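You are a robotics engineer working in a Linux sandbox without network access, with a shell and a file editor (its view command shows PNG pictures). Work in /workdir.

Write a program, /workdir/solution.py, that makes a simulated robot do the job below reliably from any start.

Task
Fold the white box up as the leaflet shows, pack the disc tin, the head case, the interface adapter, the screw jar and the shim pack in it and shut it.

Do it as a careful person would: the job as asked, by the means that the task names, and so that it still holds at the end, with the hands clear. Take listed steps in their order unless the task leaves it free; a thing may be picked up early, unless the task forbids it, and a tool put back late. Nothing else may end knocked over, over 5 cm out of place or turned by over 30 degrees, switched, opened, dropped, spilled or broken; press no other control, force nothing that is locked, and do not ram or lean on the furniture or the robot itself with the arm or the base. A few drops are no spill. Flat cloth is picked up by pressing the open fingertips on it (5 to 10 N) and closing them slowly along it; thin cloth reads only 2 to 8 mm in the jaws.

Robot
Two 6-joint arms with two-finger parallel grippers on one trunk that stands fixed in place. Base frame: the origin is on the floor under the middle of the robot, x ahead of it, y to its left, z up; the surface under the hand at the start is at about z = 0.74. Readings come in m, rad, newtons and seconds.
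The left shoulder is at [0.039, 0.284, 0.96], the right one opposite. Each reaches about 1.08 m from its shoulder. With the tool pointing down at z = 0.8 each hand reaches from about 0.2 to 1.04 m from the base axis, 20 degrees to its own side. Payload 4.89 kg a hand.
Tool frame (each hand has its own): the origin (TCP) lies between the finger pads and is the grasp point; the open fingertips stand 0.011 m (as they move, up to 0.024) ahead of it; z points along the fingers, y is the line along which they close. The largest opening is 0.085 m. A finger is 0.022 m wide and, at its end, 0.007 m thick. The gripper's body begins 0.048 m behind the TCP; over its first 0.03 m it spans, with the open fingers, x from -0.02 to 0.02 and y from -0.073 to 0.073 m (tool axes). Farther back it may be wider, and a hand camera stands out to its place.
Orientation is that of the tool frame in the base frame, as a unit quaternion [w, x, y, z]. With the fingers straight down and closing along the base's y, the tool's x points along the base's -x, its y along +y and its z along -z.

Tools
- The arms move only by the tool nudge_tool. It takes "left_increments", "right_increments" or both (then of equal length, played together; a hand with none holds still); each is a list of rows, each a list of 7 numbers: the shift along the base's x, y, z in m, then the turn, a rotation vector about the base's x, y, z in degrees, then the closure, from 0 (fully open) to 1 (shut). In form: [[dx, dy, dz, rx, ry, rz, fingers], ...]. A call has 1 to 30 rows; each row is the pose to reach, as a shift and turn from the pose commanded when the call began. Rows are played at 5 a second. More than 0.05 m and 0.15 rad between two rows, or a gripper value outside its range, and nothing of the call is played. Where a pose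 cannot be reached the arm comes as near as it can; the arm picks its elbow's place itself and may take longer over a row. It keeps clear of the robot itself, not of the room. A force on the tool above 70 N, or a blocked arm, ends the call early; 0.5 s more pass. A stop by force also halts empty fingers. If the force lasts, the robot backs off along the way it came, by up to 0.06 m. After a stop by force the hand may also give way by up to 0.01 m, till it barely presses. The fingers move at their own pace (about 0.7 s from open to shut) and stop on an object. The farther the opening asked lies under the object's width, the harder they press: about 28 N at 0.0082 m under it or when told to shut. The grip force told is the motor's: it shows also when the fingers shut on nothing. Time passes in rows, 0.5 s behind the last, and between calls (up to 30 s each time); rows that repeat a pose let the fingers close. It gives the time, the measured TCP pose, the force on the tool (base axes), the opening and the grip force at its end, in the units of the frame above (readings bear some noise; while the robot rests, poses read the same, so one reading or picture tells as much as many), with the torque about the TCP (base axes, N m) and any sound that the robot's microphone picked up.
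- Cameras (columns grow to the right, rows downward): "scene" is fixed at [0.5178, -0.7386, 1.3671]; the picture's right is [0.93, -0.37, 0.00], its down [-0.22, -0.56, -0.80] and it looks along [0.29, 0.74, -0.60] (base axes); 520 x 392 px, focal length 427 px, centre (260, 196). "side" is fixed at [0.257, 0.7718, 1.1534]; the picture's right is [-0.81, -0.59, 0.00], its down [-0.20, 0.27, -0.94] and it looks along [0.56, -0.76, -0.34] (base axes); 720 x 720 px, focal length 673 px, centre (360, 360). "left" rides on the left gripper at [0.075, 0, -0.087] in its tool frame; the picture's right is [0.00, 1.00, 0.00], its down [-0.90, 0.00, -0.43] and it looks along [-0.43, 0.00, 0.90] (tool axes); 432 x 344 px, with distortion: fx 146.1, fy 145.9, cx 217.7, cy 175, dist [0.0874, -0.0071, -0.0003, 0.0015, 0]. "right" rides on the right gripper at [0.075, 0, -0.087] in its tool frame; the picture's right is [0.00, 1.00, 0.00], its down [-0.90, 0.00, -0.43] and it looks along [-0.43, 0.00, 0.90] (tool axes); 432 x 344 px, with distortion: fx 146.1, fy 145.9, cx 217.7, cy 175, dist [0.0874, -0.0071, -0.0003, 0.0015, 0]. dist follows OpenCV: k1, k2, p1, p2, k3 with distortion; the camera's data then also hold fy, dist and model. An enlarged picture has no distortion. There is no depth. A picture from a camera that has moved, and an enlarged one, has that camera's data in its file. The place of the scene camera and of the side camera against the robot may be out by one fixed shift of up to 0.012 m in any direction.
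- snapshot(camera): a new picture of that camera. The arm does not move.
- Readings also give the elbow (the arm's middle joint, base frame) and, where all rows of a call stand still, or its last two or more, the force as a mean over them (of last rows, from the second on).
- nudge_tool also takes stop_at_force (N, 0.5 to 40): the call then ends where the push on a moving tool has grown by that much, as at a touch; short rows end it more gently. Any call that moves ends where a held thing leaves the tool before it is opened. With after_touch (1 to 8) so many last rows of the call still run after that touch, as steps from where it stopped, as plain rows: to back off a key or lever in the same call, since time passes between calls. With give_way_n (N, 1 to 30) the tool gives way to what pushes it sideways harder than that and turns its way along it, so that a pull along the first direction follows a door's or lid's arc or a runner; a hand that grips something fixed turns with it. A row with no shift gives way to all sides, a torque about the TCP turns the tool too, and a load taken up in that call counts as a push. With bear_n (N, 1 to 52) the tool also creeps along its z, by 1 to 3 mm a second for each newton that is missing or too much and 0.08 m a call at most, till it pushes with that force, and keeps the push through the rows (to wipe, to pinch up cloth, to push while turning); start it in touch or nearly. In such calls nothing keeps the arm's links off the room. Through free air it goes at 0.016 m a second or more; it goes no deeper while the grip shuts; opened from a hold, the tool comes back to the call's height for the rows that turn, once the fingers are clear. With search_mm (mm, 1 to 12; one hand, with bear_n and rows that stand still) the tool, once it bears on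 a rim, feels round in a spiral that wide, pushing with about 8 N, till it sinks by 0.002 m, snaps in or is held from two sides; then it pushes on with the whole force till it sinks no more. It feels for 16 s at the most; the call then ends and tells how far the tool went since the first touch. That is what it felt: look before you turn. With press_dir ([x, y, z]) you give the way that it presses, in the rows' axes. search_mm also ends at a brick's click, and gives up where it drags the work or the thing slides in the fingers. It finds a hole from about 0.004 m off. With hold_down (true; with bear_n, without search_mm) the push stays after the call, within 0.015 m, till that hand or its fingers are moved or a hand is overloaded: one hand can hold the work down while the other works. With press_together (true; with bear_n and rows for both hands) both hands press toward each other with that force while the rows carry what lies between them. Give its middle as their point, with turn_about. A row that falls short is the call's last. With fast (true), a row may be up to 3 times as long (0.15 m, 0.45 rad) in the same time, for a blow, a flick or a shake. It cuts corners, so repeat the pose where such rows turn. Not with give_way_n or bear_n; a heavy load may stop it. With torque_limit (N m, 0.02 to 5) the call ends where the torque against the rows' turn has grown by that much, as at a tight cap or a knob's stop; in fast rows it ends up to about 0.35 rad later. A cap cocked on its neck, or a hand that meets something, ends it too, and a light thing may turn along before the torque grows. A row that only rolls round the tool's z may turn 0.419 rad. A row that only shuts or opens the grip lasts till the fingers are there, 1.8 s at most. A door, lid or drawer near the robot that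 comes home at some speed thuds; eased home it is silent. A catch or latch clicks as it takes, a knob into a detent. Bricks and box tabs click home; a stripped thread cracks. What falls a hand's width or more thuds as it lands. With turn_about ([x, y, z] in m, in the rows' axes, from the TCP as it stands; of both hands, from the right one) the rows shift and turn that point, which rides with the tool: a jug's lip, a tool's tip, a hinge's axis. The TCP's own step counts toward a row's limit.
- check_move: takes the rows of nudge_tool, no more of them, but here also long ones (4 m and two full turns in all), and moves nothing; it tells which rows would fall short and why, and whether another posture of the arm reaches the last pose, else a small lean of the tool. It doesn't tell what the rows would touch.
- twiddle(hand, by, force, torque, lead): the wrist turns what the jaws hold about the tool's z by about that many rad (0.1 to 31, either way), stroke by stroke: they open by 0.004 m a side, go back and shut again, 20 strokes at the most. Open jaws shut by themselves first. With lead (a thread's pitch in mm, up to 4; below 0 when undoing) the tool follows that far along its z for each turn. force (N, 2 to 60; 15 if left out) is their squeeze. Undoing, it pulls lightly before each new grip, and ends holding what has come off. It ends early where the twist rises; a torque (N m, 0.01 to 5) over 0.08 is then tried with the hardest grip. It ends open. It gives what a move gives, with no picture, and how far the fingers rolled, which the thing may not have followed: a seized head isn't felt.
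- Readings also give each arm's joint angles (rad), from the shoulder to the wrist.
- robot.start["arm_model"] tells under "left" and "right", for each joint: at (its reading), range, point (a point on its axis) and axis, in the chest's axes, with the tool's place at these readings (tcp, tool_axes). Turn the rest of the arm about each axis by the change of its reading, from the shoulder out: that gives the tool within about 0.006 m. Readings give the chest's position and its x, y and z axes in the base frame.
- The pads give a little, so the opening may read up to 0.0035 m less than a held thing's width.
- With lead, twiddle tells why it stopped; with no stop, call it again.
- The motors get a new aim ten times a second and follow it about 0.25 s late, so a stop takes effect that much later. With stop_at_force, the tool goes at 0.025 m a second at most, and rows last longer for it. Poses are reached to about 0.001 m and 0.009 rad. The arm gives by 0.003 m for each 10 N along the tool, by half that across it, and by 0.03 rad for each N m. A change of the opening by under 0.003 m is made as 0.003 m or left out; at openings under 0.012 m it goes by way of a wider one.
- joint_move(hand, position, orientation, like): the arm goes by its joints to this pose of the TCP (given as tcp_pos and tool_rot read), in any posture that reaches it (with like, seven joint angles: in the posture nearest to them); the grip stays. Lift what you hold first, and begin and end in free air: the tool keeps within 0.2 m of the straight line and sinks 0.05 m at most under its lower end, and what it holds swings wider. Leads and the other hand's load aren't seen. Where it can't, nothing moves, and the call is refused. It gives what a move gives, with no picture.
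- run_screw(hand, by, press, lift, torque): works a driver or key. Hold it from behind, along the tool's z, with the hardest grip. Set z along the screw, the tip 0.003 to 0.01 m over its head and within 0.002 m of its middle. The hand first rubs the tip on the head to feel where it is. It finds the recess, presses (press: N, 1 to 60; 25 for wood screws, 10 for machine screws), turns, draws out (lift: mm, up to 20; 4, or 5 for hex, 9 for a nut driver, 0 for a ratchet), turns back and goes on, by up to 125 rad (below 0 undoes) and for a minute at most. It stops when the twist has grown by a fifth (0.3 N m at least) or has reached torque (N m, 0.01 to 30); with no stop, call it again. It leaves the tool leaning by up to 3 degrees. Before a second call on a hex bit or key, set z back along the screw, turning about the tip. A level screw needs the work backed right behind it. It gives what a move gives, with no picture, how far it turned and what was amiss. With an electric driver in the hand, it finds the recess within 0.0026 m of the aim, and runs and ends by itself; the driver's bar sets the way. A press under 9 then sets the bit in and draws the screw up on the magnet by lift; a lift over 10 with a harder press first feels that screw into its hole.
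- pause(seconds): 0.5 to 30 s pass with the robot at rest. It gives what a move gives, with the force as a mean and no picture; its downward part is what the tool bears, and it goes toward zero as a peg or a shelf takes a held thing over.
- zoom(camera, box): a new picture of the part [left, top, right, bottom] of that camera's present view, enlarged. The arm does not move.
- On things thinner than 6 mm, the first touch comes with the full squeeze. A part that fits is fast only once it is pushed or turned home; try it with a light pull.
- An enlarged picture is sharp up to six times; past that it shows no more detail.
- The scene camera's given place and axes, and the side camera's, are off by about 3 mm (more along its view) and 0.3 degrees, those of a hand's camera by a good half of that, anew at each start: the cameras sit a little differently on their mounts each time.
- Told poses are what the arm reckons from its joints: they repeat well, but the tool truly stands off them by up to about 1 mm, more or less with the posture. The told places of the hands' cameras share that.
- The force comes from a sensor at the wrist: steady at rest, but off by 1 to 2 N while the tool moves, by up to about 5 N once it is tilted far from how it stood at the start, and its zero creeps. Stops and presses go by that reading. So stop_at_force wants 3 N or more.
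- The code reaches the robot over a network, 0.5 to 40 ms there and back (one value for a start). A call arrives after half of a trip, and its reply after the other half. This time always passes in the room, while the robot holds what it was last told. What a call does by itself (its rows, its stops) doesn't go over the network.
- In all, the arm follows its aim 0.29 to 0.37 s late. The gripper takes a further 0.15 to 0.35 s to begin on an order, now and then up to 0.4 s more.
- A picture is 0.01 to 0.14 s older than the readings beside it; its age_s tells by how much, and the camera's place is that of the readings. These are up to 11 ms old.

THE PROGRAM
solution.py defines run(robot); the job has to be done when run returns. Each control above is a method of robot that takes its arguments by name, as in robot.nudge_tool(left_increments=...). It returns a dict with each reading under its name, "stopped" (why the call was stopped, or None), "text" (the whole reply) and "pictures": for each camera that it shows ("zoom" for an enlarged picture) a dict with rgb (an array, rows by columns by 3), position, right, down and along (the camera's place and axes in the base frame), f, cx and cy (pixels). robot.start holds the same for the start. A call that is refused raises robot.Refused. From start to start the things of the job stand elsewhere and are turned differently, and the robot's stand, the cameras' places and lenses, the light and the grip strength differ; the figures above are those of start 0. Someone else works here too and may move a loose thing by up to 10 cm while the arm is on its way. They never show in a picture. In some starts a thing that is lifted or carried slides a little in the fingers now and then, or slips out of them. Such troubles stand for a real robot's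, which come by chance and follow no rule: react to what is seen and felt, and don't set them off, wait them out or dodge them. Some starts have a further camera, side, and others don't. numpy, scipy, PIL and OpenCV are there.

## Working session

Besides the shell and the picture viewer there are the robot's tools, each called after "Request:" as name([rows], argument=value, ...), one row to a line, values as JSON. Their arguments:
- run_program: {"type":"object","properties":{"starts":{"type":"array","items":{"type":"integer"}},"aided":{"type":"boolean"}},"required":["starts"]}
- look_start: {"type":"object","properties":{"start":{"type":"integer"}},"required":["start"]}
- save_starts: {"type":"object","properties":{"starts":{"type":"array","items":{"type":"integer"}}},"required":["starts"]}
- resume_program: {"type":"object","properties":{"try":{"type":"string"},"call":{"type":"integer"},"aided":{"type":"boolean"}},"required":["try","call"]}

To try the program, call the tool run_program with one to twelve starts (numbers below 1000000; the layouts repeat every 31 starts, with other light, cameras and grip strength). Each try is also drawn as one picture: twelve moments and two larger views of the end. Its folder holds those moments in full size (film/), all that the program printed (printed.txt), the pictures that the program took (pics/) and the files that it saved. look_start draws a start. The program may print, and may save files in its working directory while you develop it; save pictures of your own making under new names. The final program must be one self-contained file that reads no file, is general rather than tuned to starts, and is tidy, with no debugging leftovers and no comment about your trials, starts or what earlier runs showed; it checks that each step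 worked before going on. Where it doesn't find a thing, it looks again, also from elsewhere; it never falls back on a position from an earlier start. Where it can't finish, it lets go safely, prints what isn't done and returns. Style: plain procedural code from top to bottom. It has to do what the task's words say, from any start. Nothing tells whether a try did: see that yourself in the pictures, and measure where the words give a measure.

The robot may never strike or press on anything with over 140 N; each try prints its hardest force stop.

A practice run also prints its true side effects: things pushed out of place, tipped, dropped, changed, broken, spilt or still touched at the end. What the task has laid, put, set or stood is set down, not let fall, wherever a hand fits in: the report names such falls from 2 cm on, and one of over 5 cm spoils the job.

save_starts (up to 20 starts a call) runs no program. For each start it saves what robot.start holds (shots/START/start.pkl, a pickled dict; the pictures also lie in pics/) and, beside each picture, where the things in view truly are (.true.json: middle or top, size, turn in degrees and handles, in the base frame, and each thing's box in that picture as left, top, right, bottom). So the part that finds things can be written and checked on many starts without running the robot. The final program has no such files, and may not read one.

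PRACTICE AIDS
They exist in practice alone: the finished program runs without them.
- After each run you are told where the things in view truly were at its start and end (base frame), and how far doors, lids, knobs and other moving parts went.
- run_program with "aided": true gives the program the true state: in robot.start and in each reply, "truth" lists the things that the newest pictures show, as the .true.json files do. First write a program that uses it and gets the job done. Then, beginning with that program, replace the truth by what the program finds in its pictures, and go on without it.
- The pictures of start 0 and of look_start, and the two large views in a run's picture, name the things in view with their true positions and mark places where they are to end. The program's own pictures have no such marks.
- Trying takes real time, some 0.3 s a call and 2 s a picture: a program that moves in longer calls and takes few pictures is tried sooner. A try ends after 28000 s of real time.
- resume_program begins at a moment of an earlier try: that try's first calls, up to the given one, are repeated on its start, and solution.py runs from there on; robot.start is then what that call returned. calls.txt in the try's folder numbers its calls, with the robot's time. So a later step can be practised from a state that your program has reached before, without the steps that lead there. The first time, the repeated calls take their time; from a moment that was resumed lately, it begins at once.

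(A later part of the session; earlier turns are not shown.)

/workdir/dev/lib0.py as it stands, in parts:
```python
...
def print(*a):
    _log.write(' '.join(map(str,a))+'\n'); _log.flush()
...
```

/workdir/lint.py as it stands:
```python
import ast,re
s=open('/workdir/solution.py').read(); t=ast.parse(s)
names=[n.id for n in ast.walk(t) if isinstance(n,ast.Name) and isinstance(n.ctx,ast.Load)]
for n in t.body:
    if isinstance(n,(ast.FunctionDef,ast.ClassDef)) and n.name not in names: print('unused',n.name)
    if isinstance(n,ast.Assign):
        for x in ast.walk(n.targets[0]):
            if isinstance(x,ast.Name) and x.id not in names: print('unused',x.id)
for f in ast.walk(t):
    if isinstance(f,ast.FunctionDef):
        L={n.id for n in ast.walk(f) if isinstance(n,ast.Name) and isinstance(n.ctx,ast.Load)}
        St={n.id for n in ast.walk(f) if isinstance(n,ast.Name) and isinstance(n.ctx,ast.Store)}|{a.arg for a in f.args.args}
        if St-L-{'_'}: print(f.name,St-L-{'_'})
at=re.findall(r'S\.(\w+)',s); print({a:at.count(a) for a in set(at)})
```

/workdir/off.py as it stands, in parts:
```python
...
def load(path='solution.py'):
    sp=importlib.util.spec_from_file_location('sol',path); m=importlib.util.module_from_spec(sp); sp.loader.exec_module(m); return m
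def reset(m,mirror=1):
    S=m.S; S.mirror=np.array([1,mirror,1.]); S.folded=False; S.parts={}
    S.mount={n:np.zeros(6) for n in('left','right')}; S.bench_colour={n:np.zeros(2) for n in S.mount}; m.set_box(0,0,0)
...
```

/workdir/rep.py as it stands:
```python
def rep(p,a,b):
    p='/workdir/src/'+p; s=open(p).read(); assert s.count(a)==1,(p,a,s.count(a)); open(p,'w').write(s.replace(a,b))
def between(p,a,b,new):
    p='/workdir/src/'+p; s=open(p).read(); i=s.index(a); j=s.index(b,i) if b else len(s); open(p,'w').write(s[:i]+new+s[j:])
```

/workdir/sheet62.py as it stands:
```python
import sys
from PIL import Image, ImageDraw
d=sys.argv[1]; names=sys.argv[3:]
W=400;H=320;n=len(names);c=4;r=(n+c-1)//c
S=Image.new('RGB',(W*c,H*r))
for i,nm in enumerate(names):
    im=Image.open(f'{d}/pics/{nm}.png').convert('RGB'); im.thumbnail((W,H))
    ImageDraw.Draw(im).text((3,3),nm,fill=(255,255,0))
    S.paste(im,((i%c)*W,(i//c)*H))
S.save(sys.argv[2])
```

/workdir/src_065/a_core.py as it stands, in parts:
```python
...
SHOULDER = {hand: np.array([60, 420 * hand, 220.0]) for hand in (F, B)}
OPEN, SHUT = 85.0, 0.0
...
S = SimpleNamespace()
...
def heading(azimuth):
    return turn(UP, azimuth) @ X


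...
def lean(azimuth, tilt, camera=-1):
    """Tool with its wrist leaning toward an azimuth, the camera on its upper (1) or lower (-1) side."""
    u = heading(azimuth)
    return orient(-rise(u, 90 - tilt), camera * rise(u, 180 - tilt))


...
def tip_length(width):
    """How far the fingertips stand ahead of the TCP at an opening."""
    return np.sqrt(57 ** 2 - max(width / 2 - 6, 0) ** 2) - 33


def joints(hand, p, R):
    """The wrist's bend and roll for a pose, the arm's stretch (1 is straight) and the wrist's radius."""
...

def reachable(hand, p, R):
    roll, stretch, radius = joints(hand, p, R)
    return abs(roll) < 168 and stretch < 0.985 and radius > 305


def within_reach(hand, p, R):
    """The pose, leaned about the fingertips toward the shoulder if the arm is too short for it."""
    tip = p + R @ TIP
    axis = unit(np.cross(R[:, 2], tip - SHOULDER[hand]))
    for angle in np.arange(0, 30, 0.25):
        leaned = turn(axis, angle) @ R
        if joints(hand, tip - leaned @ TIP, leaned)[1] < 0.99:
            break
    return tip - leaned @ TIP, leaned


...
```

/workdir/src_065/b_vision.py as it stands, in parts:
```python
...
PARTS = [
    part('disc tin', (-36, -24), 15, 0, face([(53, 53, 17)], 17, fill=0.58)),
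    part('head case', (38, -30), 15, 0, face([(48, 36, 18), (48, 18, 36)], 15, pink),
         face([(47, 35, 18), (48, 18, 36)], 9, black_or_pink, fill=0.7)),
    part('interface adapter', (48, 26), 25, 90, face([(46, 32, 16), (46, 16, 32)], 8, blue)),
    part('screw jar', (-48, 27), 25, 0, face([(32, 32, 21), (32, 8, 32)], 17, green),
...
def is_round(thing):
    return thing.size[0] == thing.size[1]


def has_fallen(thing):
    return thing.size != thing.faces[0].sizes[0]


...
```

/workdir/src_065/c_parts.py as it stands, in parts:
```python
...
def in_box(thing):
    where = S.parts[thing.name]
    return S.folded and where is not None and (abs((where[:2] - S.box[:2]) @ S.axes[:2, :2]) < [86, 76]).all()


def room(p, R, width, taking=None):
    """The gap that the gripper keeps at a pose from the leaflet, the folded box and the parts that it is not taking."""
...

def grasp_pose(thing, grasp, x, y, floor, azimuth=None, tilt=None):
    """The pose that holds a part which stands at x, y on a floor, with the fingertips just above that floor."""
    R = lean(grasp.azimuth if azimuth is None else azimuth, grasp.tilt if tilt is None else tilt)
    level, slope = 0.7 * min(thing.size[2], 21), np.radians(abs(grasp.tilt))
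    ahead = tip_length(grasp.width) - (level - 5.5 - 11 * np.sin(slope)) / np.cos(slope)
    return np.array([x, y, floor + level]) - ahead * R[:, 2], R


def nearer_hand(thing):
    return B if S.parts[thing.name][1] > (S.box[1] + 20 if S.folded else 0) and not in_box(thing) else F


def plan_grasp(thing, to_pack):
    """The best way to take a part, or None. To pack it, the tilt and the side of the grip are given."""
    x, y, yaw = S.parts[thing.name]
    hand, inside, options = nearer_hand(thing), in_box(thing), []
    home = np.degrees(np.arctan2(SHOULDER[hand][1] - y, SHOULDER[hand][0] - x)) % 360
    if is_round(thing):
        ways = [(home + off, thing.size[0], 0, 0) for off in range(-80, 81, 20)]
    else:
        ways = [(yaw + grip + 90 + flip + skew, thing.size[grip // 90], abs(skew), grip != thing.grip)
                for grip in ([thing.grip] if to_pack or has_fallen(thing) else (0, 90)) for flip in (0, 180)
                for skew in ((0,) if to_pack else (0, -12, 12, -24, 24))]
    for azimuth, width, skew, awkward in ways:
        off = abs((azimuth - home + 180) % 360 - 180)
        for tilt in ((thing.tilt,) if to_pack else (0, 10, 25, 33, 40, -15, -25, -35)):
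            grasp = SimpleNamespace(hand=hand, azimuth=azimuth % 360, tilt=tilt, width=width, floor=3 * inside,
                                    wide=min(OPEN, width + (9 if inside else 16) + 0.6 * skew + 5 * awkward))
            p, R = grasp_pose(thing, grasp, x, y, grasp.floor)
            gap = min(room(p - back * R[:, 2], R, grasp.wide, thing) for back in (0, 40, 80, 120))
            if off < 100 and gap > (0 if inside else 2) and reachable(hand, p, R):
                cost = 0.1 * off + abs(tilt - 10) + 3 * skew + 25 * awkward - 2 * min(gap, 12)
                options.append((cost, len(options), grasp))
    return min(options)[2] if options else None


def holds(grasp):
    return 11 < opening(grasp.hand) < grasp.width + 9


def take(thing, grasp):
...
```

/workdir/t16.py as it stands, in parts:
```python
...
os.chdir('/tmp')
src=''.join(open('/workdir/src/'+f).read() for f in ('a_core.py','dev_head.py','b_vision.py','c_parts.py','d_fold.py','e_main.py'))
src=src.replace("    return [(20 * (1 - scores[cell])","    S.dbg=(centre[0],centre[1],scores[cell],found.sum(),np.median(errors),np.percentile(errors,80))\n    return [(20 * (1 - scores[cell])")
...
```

View /tmp/s2.png

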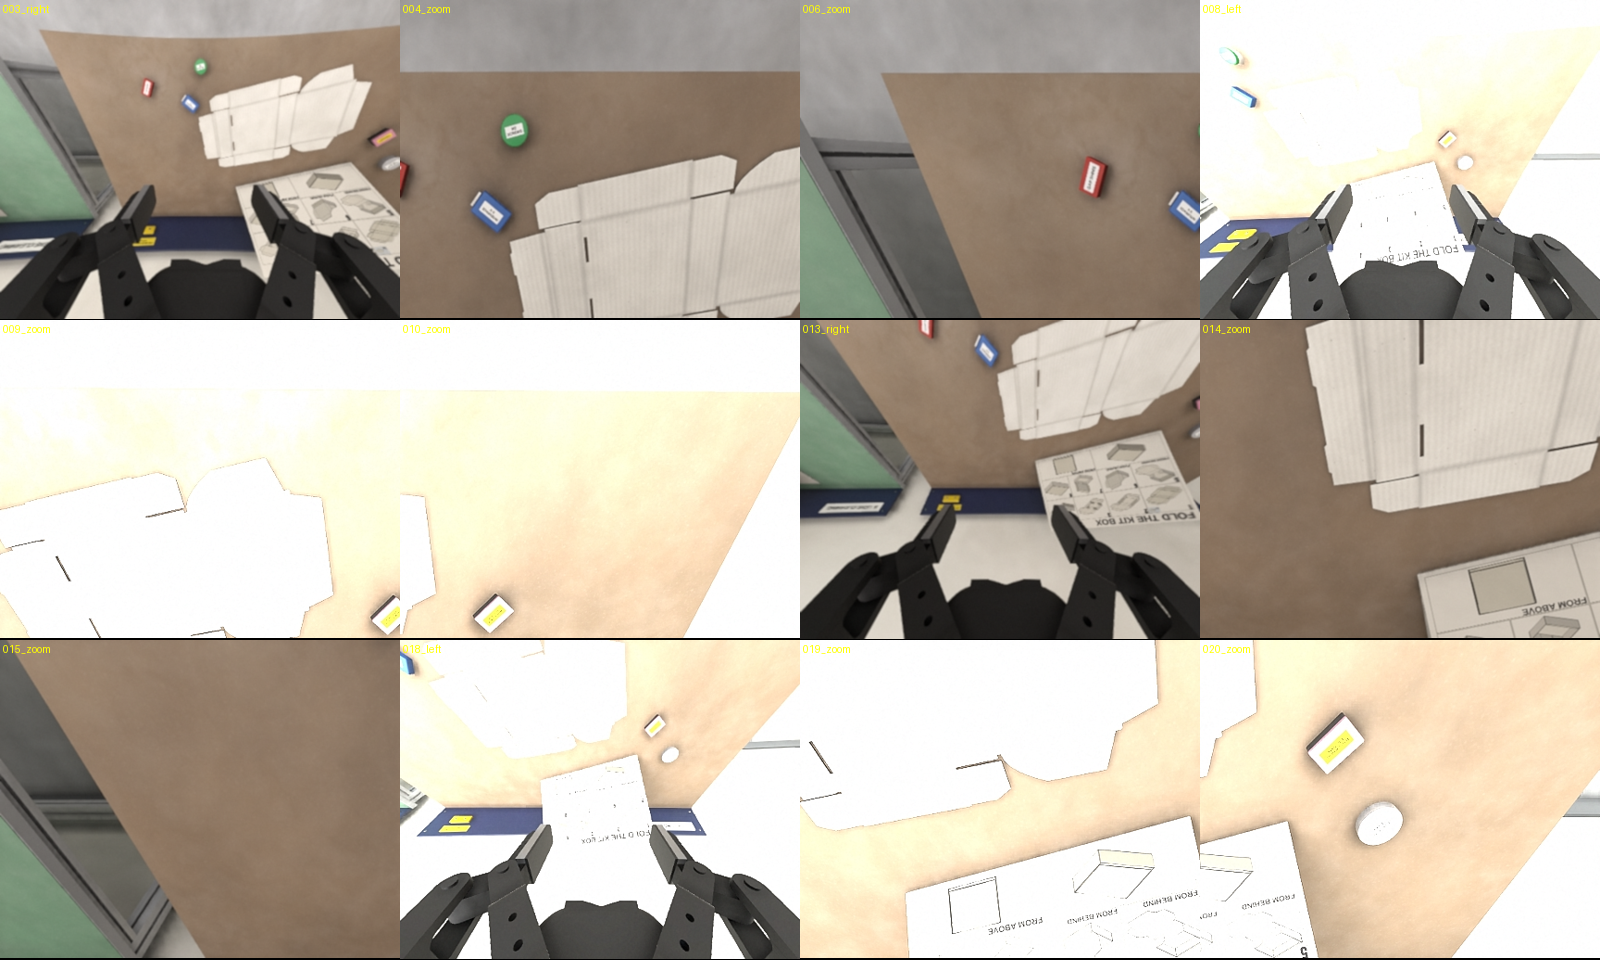

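```bash
cd /workdir && ls runs/065_start10852/pics | grep -E "left|000" | grep png | tr '\n' ' '; python3 sheet62.py runs/065_start10852 /tmp/s2.png 000_left 000_right 000_scene 000_side $(ls runs/065_start10852/pics | grep -E "left.png" | sed 's/.png//' | tail -8)
cat > expo.py <<'E'
import glob,os,numpy as np
from PIL import Image
rows=[]
for d in sorted(glob.glob('runs/0[3-6]*_start*')):
    r=[]
    for s in('left','right'):
        fs=sorted(glob.glob(d+f'/pics/*_{s}.png'))
        if len(fs)<3: break
        v=[]
        for f in fs[:3]:
            a=np.array(Image.open(f).convert('RGB'))[:170].astype(float); v+= [np.median(a),100*(a.max(2)>252).mean()]
        r.append(v)
    if len(r)==2: rows.append((d,r))
seen={}
for d,r in rows: seen[d.split('start')[1]]=(d,r)
print(len(seen))
L=[(max(v[3],v[5]),d,i,np.round(v)) for d,r in seen.values() for i,v in enumerate(r)]
for x in sorted(L,key=lambda x:-x[3][2])[:14]: print(x[1:])
print()
for x in sorted(L,key=lambda x:x[3][2])[:6]: print(x[1:])
E
python3 expo.py; ls shots | wc -l
```

```text
000_left.png 000_right.png 000_scene.png 000_side.png 008_left.png 018_left.png 028_left.png 037_left.png 047_left.png 057_left.png 067_left.png 077_left.png 112
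('runs/065_start10852', 0, array([255.,  87., 255.,  98., 254.,  90.]))
('runs/056_start16', 1, array([197.,   0., 196.,  16., 148.,  22.]))
('runs/062_start7008', 1, array([209.,  14., 183.,  17., 167.,  28.]))
('runs/048_start75', 1, array([181.,   0., 179.,   0., 156.,  21.]))
('runs/065_start10863', 1, array([177.,   0., 178.,   3., 132.,   5.]))
('runs/039_start20', 0, array([198.,   6., 177.,  21., 155.,  25.]))
('runs/064_start9327', 1, array([176.,   0., 173.,  12., 141.,  15.]))
('runs/053_start23', 0, array([193.,   6., 164.,  15., 158.,  26.]))
('runs/062_start7024', 0, array([168.,   0., 164.,  11., 149.,   5.]))
('runs/045_start47', 1, array([163.,   0., 163.,   0., 123.,   0.]))
('runs/062_start7014', 1, array([161.,   0., 162.,   0., 144.,   0.]))
('runs/059_start4628', 1, array([165.,   0., 161.,   4., 136.,   0.]))
('runs/060_start6213', 1, array([155.,   0., 161.,   0., 129.,   0.]))
('runs/065_start10852', 1, array([151.,   0., 161.,   0., 135.,   0.]))

('runs/062_start7018', 0, array([100.,   0.,  88.,   0.,  82.,   0.]))
('runs/053_start15', 0, array([107.,   0.,  92.,   0.,  92.,   0.]))
('runs/065_start10850', 1, array([112.,   0.,  95.,   0., 100.,   0.]))
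('runs/042_start7', 0, array([118.,   0.,  96.,   0.,  96.,   0.]))
('runs/044_start3', 1, array([96.,  0., 97.,  0., 89.,  0.]))
('runs/044_start17', 0, array([129.,   0.,  98.,   0.,  96.,   0.]))
31
```

View /tmp/s2.png

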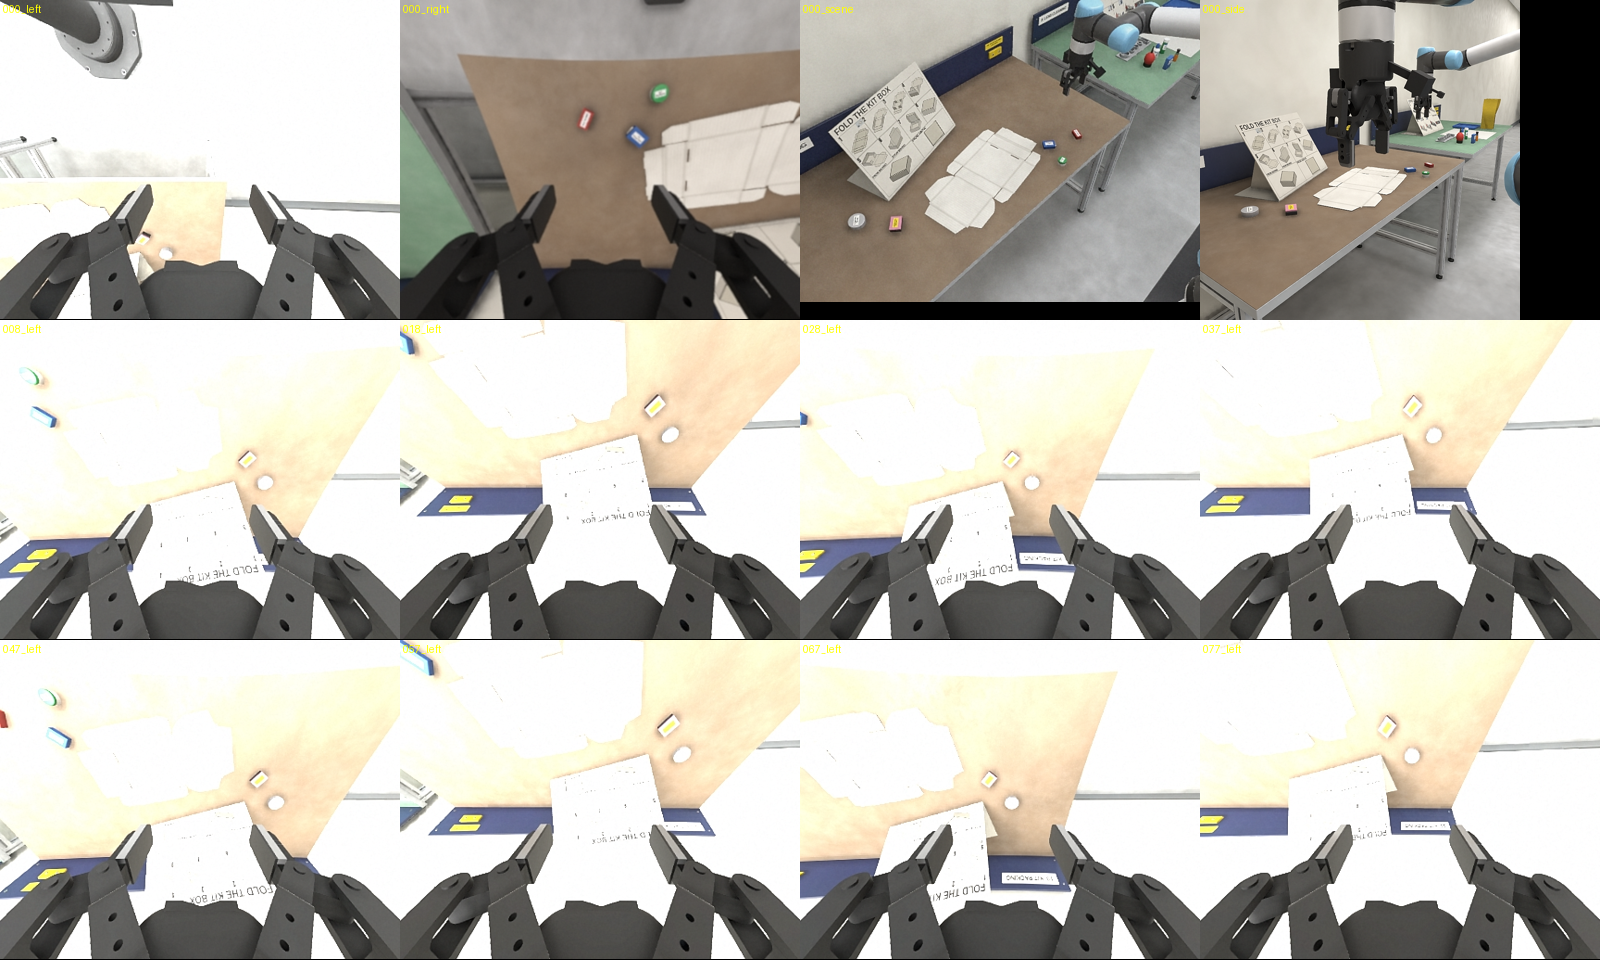

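Request:
save_starts(starts=[10852,20001,20002,20003,20004,20005,20006,20007,20008,20009,20010,20011,20012,20013,20014,20015,20016,20017,20018,20019])

```text
shots/10852: start.pkl, pics/000_scene.true.json, pics/000_right.true.json, pics/000_left.true.json, pics/000_side.true.json
shots/20001: start.pkl, pics/000_scene.true.json, pics/000_right.true.json, pics/000_left.true.json, pics/000_side.true.json
shots/20002: start.pkl, pics/000_scene.true.json, pics/000_right.true.json, pics/000_left.true.json, pics/000_side.true.json
shots/20003: start.pkl, pics/000_scene.true.json, pics/000_right.true.json, pics/000_left.true.json, pics/000_side.true.json
shots/20004: start.pkl, pics/000_scene.true.json, pics/000_right.true.json, pics/000_left.true.json, pics/000_side.true.json
shots/20005: start.pkl, pics/000_scene.true.json, pics/000_right.true.json, pics/000_left.true.json, pics/000_side.true.json
shots/20006: start.pkl, pics/000_scene.true.json, pics/000_right.true.json, pics/000_left.true.json, pics/000_side.true.json
shots/20007: start.pkl, pics/000_scene.true.json, pics/000_right.true.json, pics/000_left.true.json, pics/000_side.true.json
shots/20008: start.pkl, pics/000_scene.true.json, pics/000_right.true.json, pics/000_left.true.json, pics/000_side.true.json
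shots/20009: start.pkl, pics/000_scene.true.json, pics/000_right.true.json, pics/000_left.true.json, pics/000_side.true.json
shots/20010: start.pkl, pics/000_scene.true.json, pics/000_right.true.json, pics/000_left.true.json, pics/000_side.true.json
shots/20011: start.pkl, pics/000_scene.true.json, pics/000_right.true.json, pics/000_left.true.json, pics/000_side.true.json
shots/20012: start.pkl, pics/000_scene.true.json, pics/000_right.true.json, pics/000_left.true.json, pics/000_side.true.json
shots/20013: start.pkl, pics/000_scene.true.json, pics/000_right.true.json, pics/000_left.true.json, pics/000_side.true.json
shots/20014: start.pkl, pics/000_scene.true.json, pics/000_right.true.json, pics/000_left.true.json, pics/000_side.true.json
shots/20015: start.pkl, pics/000_scene.true.json, pics/000_right.true.json, pics/000_left.true.json, pics/000_side.true.json
shots/20016: start.pkl, pics/000_scene.true.json, pics/000_right.true.json, pics/000_left.true.json, pics/000_side.true.json
shots/20017: start.pkl, pics/000_scene.true.json, pics/000_right.true.json, pics/000_left.true.json, pics/000_side.true.json
shots/20018: start.pkl, pics/000_scene.true.json, pics/000_right.true.json, pics/000_left.true.json, pics/000_side.true.json
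shots/20019: start.pkl, pics/000_scene.true.json, pics/000_right.true.json, pics/000_left.true.json, pics/000_side.true.json
```

View /workdir/runs/065_start10854/film.png

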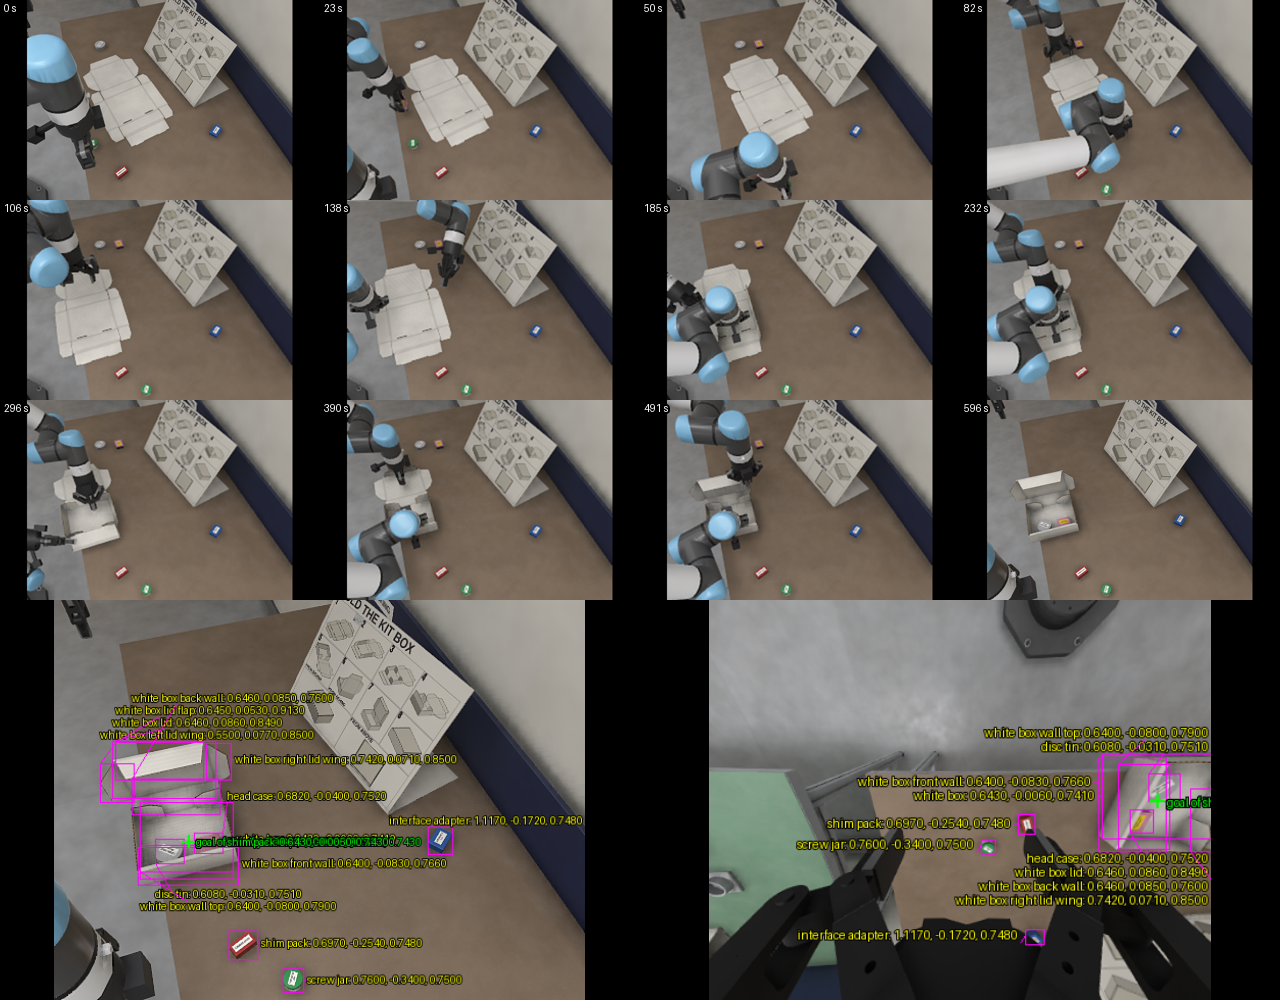

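```bash
cd /workdir && cat > expo2.py <<'E'
import glob,numpy as np
from PIL import Image
r=[]
for f in glob.glob('shots/*/pics/000_*.png'):
    a=np.array(Image.open(f).convert('RGB')).astype(float); a=a[:len(a)//2]
    r.append((round(100*(a.max(2)>252).mean()),np.median(a),f))
print(len(r),sorted(r)[::-1][:6],sorted(r,key=lambda x:x[1])[:3])
E
python3 expo2.py
cat > t_reach.py <<'E'
from off import *
from types import SimpleNamespace as N
m=load(); reset(m)
t=m.PARTS[2]
print('stretch needed at (1117,-172); rows tilt, cols azimuth; short 0 / 14')
az=range(169,242,12)
print('   ',list(az))
for short in (0,14):
  for tilt in (40,45,50,55,60):
    row=[]
    for a in az:
        g=N(azimuth=a,tilt=tilt,width=32); p,R=m.grasp_pose(t,g,1117,-172,0); p=p+short*m.heading(a)
        row.append(round(m.joints(m.F,p,R)[1],3))
    R2=m.lean(205,tilt,1)
    print(short,tilt,[float(x) for x in row],'roll down/up',round(m.joints(m.F,p,m.lean(205,tilt))[0]),round(m.joints(m.F,p,R2)[0]))
E
python3 t_reach.py; python3 - <<'E'
import pickle
s=pickle.load(open('/workdir/shots/10852/start.pkl','rb'))
import pprint; pprint.pprint(s['arm_model']['right'],width=170,compact=True)
E
```

```text
204 [(87, np.float64(255.0), 'shots/10852/pics/000_left.png'), (38, np.float64(227.0), 'shots/20008/pics/000_side.png'), (17, np.float64(192.0), 'shots/28/pics/000_scene.png'), (7, np.float64(198.0), 'shots/20/pics/000_left.png'), (7, np.float64(190.0), 'shots/20014/pics/000_side.png'), (7, np.float64(188.0), 'shots/5/pics/000_right.png')] [(0, np.float64(82.0), 'shots/20011/pics/000_scene.png'), (0, np.float64(96.0), 'shots/3/pics/000_right.png'), (0, np.float64(100.0), 'shots/7/pics/000_scene.png')]
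stretch needed at (1117,-172); rows tilt, cols azimuth; short 0 / 14
    [169, 181, 193, 205, 217, 229, 241]
0 40 [1.036, 1.022, 1.016, 1.019, 1.029, 1.048, 1.073] roll down/up 18 -162
0 45 [1.026, 1.01, 1.004, 1.006, 1.018, 1.037, 1.064] roll down/up 17 -163
0 50 [1.018, 1.001, 0.994, 0.997, 1.009, 1.03, 1.058] roll down/up 16 -164
0 55 [1.014, 0.996, 0.988, 0.991, 1.004, 1.026, 1.054] roll down/up 15 -165
0 60 [1.013, 0.993, 0.984, 0.988, 1.003, 1.026, 1.054] roll down/up 13 -167
14 40 [1.021, 1.005, 0.999, 1.002, 1.014, 1.034, 1.063] roll down/up 19 -161
14 45 [1.01, 0.993, 0.986, 0.989, 1.002, 1.024, 1.054] roll down/up 18 -162
14 50 [1.003, 0.985, 0.977, 0.98, 0.994, 1.017, 1.048] roll down/up 16 -164
14 55 [0.999, 0.979, 0.971, 0.974, 0.989, 1.013, 1.044] roll down/up 15 -165
14 60 [0.998, 0.976, 0.967, 0.971, 0.988, 1.013, 1.044] roll down/up 14 -166
{'at': [-0.06964, 0.42708, 0.0, 1.44426, 1.87152, 1.57097, -0.06946],
 'axis': [[0.0, 0.0, 1.0], [0.0696, 0.9976, 0.0], [0.0, 0.0, 0.0], [0.0696, 0.9976, 0.0], [-0.0696, -0.9976, 0.0], [-0.9976, 0.0696, -0.0002], [0.0002, -0.0001, -1.0]],
 'point': [[0.06, -0.42, 0.0], [0.0696, -0.2823, 0.0], [0.0696, -0.2823, 0.0], [0.2361, -0.4253, 0.3868], [0.6096, -0.4514, 0.2708], [0.6185, -0.3247, 0.2708],
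           [0.7183, -0.3316, 0.1708]],
 'range': [[-2.96706, 2.96706], [-1.65806, 1.95477], [0.0, 0.0], [0.03491, 2.86234], [-1.15192, 4.76475], [-2.96706, 2.96706], [-3.05433, 3.05433]],
 'slides': [False, False, False, False, False, False, False],
 'tcp': [0.7183, -0.3317, 0.0288],
 'tool_axes': [[-1.0, 0.0002, -0.0002], [0.0002, 1.0, -0.0001], [0.0002, -0.0001, -1.0]]}
```

```bash
cd /workdir && grep -n -A32 "^def grasp_pose" src/c_parts.py | head -50; grep -n "0.985\|< 0.99" src/*.py; python3 - <<'E'
from rep import *
between('c_parts.py','def grasp_pose(','def holds(','''def grasp_pose(thing, grasp, x, y, floor, azimuth=None, tilt=None):
    """The pose that holds a part which stands at x, y on a floor, with the fingertips just above that floor."""
    azimuth = grasp.azimuth if azimuth is None else azimuth
    R = lean(azimuth, grasp.tilt if tilt is None else tilt)
    level, slope = 0.7 * min(thing.size[2], 21), np.radians(abs(grasp.tilt))
    ahead = tip_length(grasp.width) - (level - 5.5 - 11 * np.sin(slope)) / np.cos(slope)
    return np.array([x, y, floor + level]) + grasp.short * heading(azimuth) - ahead * R[:, 2], R


def nearer_hand(thing):
    return B if S.parts[thing.name][1] > (S.box[1] + 20 if S.folded else 0) and not in_box(thing) else F


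def plan_grasp(thing, to_pack):
    """The best way to take a part, or None. To pack it, the tilt and the side of the grip are given.

    A part at the end of the arm's reach is taken short of its middle, by a share of its length.
    """
    x, y, yaw = S.parts[thing.name]
    hand, inside, options = nearer_hand(thing), in_box(thing), []
    home = np.degrees(np.arctan2(SHOULDER[hand][1] - y, SHOULDER[hand][0] - x)) % 360
    if is_round(thing):
        ways = [(home + off, thing.size[0], 0, 0) for off in range(-80, 81, 20)]
    else:
        ways = [(yaw + grip + 90 + flip + skew, thing.size[grip // 90], abs(skew), grip != thing.grip)
                for grip in ([thing.grip] if to_pack or has_fallen(thing) else (0, 90)) for flip in (0, 180)
                for skew in ((0,) if to_pack else (0, -12, 12, -24, 24))]
    stances = [(tilt, 0) for tilt in (0, 10, 25, 33, 40, -15, -25, -35)] + [(46, 0.2 if is_round(thing) else 0.3)]
    for azimuth, width, skew, awkward in ways:
        off = abs((azimuth - home + 180) % 360 - 180)
        for tilt, share in ([(thing.tilt, 0)] if to_pack else stances):
            grasp = SimpleNamespace(hand=hand, azimuth=azimuth % 360, tilt=tilt, width=width, floor=3 * inside,
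                                    wide=min(OPEN, width + (9 if inside else 16) + 0.6 * skew + 5 * awkward),
                                    short=share * (sum(thing.size[:2]) - width))
            p, R = grasp_pose(thing, grasp, x, y, grasp.floor)
            gap = min(room(p - back * R[:, 2], R, grasp.wide, thing) for back in (0, 40, 80, 120))
            if off < 100 and gap > (0 if inside else 2) and reachable(hand, p, R, 0.995 if share else 0.985):
                cost = 0.1 * off + abs(tilt - 10) + 3 * skew + 25 * awkward + 500 * share - 2 * min(gap, 12)
                options.append((cost, len(options), grasp))
    return min(options)[2] if options else None


''')
rep('a_core.py','def reachable(hand, p, R):','def reachable(hand, p, R, limit=0.985):')
rep('a_core.py','stretch < 0.985','stretch < limit')
rep('a_core.py','[1] < 0.99:','[1] < 0.996:')
E
python3 final.py && python3 mc2.py
```

```text
79:def grasp_pose(thing, grasp, x, y, floor, azimuth=None, tilt=None):
80-    """The pose that holds a part which stands at x, y on a floor, with the fingertips just above that floor."""
81-    R = lean(grasp.azimuth if azimuth is None else azimuth, grasp.tilt if tilt is None else tilt)
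82-    level, slope = 0.7 * min(thing.size[2], 21), np.radians(abs(grasp.tilt))
83-    ahead = tip_length(grasp.width) - (level - 5.5 - 11 * np.sin(slope)) / np.cos(slope)
84-    return np.array([x, y, floor + level]) - ahead * R[:, 2], R
85-
86-
87-def nearer_hand(thing):
88-    return B if S.parts[thing.name][1] > (S.box[1] + 20 if S.folded else 0) and not in_box(thing) else F
89-
90-
91-def plan_grasp(thing, to_pack):
92-    """The best way to take a part, or None. To pack it, the tilt and the side of the grip are given."""
93-    x, y, yaw = S.parts[thing.name]
94-    hand, inside, options = nearer_hand(thing), in_box(thing), []
95-    home = np.degrees(np.arctan2(SHOULDER[hand][1] - y, SHOULDER[hand][0] - x)) % 360
96-    if is_round(thing):
97-        ways = [(home + off, thing.size[0], 0, 0) for off in range(-80, 81, 20)]
98-    else:
99-        ways = [(yaw + grip + 90 + flip + skew, thing.size[grip // 90], abs(skew), grip != thing.grip)
100-                for grip in ([thing.grip] if to_pack or has_fallen(thing) else (0, 90)) for flip in (0, 180)
101-                for skew in ((0,) if to_pack else (0, -12, 12, -24, 24))]
102-    for azimuth, width, skew, awkward in ways:
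103-        off = abs((azimuth - home + 180) % 360 - 180)
104-        for tilt in ((thing.tilt,) if to_pack else (0, 10, 25, 33, 40, -15, -25, -35)):
105-            grasp = SimpleNamespace(hand=hand, azimuth=azimuth % 360, tilt=tilt, width=width, floor=3 * inside,
106-                                    wide=min(OPEN, width + (9 if inside else 16) + 0.6 * skew + 5 * awkward))
107-            p, R = grasp_pose(thing, grasp, x, y, grasp.floor)
108-            gap = min(room(p - back * R[:, 2], R, grasp.wide, thing) for back in (0, 40, 80, 120))
109-            if off < 100 and gap > (0 if inside else 2) and reachable(hand, p, R):
110-                cost = 0.1 * off + abs(tilt - 10) + 3 * skew + 25 * awkward - 2 * min(gap, 12)
111-                options.append((cost, len(options), grasp))
src/a_core.py:114:    return abs(roll) < 168 and stretch < 0.985 and radius > 305
src/a_core.py:123:        if joints(hand, tip - leaned @ TIP, leaned)[1] < 0.99:
1590 lines; longest 120
31 3455 13
4 interface adapter [1118 -136   27   45  149  391  513]
4 interface adapter [1122 -160   51   69  159  388  516]
4 interface adapter [1146 -157   27   70  181  413  541]
4 interface adapter [1130 -147   27   59  163  399  525]
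7 interface adapter [1165 -328  154  152  310  149  554]
7 interface adapter [1160 -266  125   92  284  143  550]
7 interface adapter [1154 -309  151  132  291  135  543]
7 interface adapter [1178 -306  121  130  314  159  567]
7 interface adapter [1147 -349  124  172  306  137  536]
7 interface adapter [1154 -240  144   64  269  142  543]
7 interface adapter [1106 -216  157   40  220  108  496]
7 interface adapter [1142 -227  152   52  257  135  531]
18 shim pack [1143 -311  130   16  263  167  538]
```

```bash
cd /workdir && wc -l solution.py && python3 lint.py && diff solution.py solution_065.py | head -120
```

```text
1590 solution.py
unused run
{'axes': 14, 'parts': 23, 'bench': 5, 'mount': 7, 'bench_colour': 4, 'from_work': 3, 'reply': 9, 'width': 5, 'robot': 6, 'folded': 5, 'mirror': 13, 'origin': 8, 'edge': 8, 'box': 17, 'from_leaflet': 2, 'clicks': 6}
112c112
< def reachable(hand, p, R, limit=0.985):
---
> def reachable(hand, p, R):
114c114
<     return abs(roll) < 168 and stretch < limit and radius > 305
---
>     return abs(roll) < 168 and stretch < 0.985 and radius > 305
123c123
<         if joints(hand, tip - leaned @ TIP, leaned)[1] < 0.996:
---
>         if joints(hand, tip - leaned @ TIP, leaned)[1] < 0.99:
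730,731c730
<     azimuth = grasp.azimuth if azimuth is None else azimuth
<     R = lean(azimuth, grasp.tilt if tilt is None else tilt)
---
>     R = lean(grasp.azimuth if azimuth is None else azimuth, grasp.tilt if tilt is None else tilt)
734c733
<     return np.array([x, y, floor + level]) + grasp.short * heading(azimuth) - ahead * R[:, 2], R
---
>     return np.array([x, y, floor + level]) - ahead * R[:, 2], R
742,745c741
<     """The best way to take a part, or None. To pack it, the tilt and the side of the grip are given.
< 
<     A part at the end of the arm's reach is taken short of its middle, by a share of its length.
<     """
---
>     """The best way to take a part, or None. To pack it, the tilt and the side of the grip are given."""
755d750
<     stances = [(tilt, 0) for tilt in (0, 10, 25, 33, 40, -15, -25, -35)] + [(46, 0.2 if is_round(thing) else 0.3)]
758c753
<         for tilt, share in ([(thing.tilt, 0)] if to_pack else stances):
---
>         for tilt in ((thing.tilt,) if to_pack else (0, 10, 25, 33, 40, -15, -25, -35)):
760,761c755
<                                     wide=min(OPEN, width + (9 if inside else 16) + 0.6 * skew + 5 * awkward),
<                                     short=share * (sum(thing.size[:2]) - width))
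---
>                                     wide=min(OPEN, width + (9 if inside else 16) + 0.6 * skew + 5 * awkward))
764,765c758,759
<             if off < 100 and gap > (0 if inside else 2) and reachable(hand, p, R, 0.995 if share else 0.985):
<                 cost = 0.1 * off + abs(tilt - 10) + 3 * skew + 25 * awkward + 500 * share - 2 * min(gap, 12)
---
>             if off < 100 and gap > (0 if inside else 2) and reachable(hand, p, R):
>                 cost = 0.1 * off + abs(tilt - 10) + 3 * skew + 25 * awkward - 2 * min(gap, 12)
```

Request:
run_program(starts=[10854])

```text
start 10854: the program ran to its end; ended at 755 s after 453 calls; force stops 0; side effects: none; picture: runs/067_start10854/film.png
truly, at the start (base frame, m): white box middle [0.804, 0.019, 0.741], turned 10.0 degrees; disc tin middle [0.755, 0.422, 0.748], turned 50.0 degrees; white box inside top [0.803, 0.021, 0.743], turned 10.0 degrees; head case middle [0.619, 0.041, 0.749], turned 84.0 degrees; interface adapter middle [1.079, -0.212, 0.748], turned 35.0 degrees; screw jar middle [0.626, -0.118, 0.75], turned -96.0 degrees; shim pack middle [0.697, -0.254, 0.748], turned -159.0 degrees; white box left lid wing middle [0.669, 0.197, 0.741], turned to 0.0 degrees (shut 90.0, open 0.0); white box left back ear middle [0.677, 0.098, 0.741], turned to 0.0 degrees (shut 90.0, open 0.0); white box left front ear middle [0.713, -0.101, 0.741], turned to -0.0 degrees (shut 90.0, open 0.0); white box lid flap middle [0.752, 0.302, 0.741], turned to 0.0 degrees (shut 90.0, open 0.0); white box lid middle [0.768, 0.213, 0.741], turned to 0.0 degrees (shut 90.0, open 0.0); white box inner wall middle [0.832, -0.133, 0.741], turned to 0.0 degrees (shut 90.0, open 0.0); white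 box wall top middle [0.827, -0.107, 0.741], turned to -0.0 degrees (shut 90.0, open 0.0); white box front wall middle [0.822, -0.08, 0.741], turned to -0.0 degrees (shut 90.0, open 0.0); white box left side middle [0.695, 0.0, 0.741], turned to 0.0 degrees (shut 90.0, open 0.0)
truly, at the end (base frame, m): white box middle [0.705, -0.01, 0.741], turned -3.0 degrees; disc tin middle [0.671, -0.036, 0.751], turned 137.0 degrees; white box inside top [0.705, -0.008, 0.743], turned -3.0 degrees; head case middle [0.744, -0.044, 0.752], turned 176.0 degrees; interface adapter middle [0.756, 0.013, 0.751], turned 88.0 degrees; screw jar middle [0.661, 0.017, 0.753], turned -44.0 degrees; shim pack middle [0.709, 0.014, 0.751], turned -92.0 degrees; white box left front ear middle [0.644, -0.081, 0.766], turned to 89.6 degrees (shut 90.0, open 0.0); white box wall top middle [0.702, -0.083, 0.79], turned to 89.9 degrees (shut 90.0, open 0.0); white box front wall middle [0.702, -0.087, 0.766], turned to 89.4 degrees (shut 90.0, open 0.0); white box left back ear middle [0.648, 0.063, 0.765], turned to 95.6 degrees (shut 90.0, open 0.0); white box inner wall middle [0.702, -0.079, 0.766], turned to 89.2 degrees (shut 90.0, open 0.0); white box lid flap middle [0.702, -0.073, 0.763], turned to 97.0 degrees (shut 90.0, open 0.0); white box back wall middle [0.708, 0.066, 0.766], turned to 90.7 degrees (shut 90.0, open 0.0); white box right front ear middle [0.759, -0.086, 0.766], turned to 89.6 degrees (shut 90.0, open 0.0)
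truly, parts that move: white box left lid wing turns from 90 (shut) to 0 (open) degrees: 0 at the start, -7.3 to 93.7 on the way, 87.8 at the end; white box left back ear turns from 90 (shut) to 0 (open) degrees: 0 at the start, -4.5 to 163.7 on the way, 95.6 at the end; white box left front ear turns from 90 (shut) to 0 (open) degrees: -0 at the start, -4.5 to 144.7 on the way, 89.6 at the end; white box lid flap turns from 90 (shut) to 0 (open) degrees: 0 at the start, 0 to 164.1 on the way, 97 at the end; white box lid turns from 90 (shut) to 0 (open) degrees: 0 at the start, -1.5 to 92.1 on the way, 92.1 at the end; white box inner wall turns from 90 (shut) to 0 (open) degrees: 0 at the start, 0 to 109.4 on the way, 89.2 at the end; white box wall top turns from 90 (shut) to 0 (open) degrees: -0 at the start, -0 to 121.5 on the way, 89.9 at the end; white box front wall turns from 90 (shut) to 0 (open) degrees: -0 at the start, -0 to 90 on the way, 89.4 at the end
```

View /workdir/runs/067_start10854/film.png

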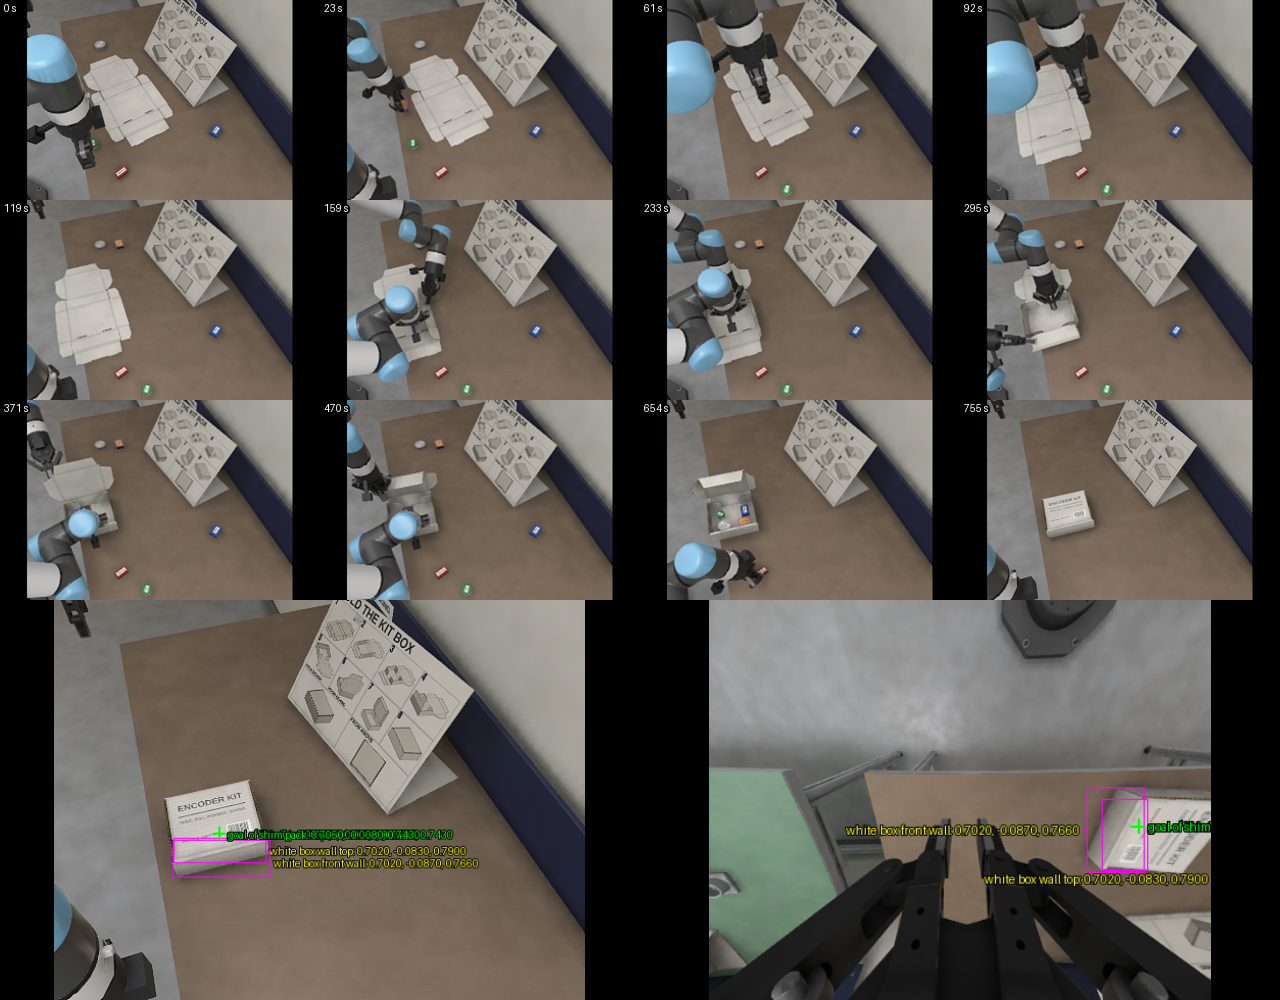

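```bash
cd /workdir && cat runs/067_start10854/printed.txt; ls runs | tail -20; cp solution.py solution_067.py; rm -rf src_067; cp -r src src_067
```

```text
063_start9329
064_start9304
064_start9307
064_start9314
064_start9318
064_start9326
064_start9327
065_start10850
065_start10852
065_start10854
065_start10859
065_start10861
065_start10863
065_start10866
065_start10870
065_start10873
065_start10876
065_start10880
065_start9326
067_start10854
```

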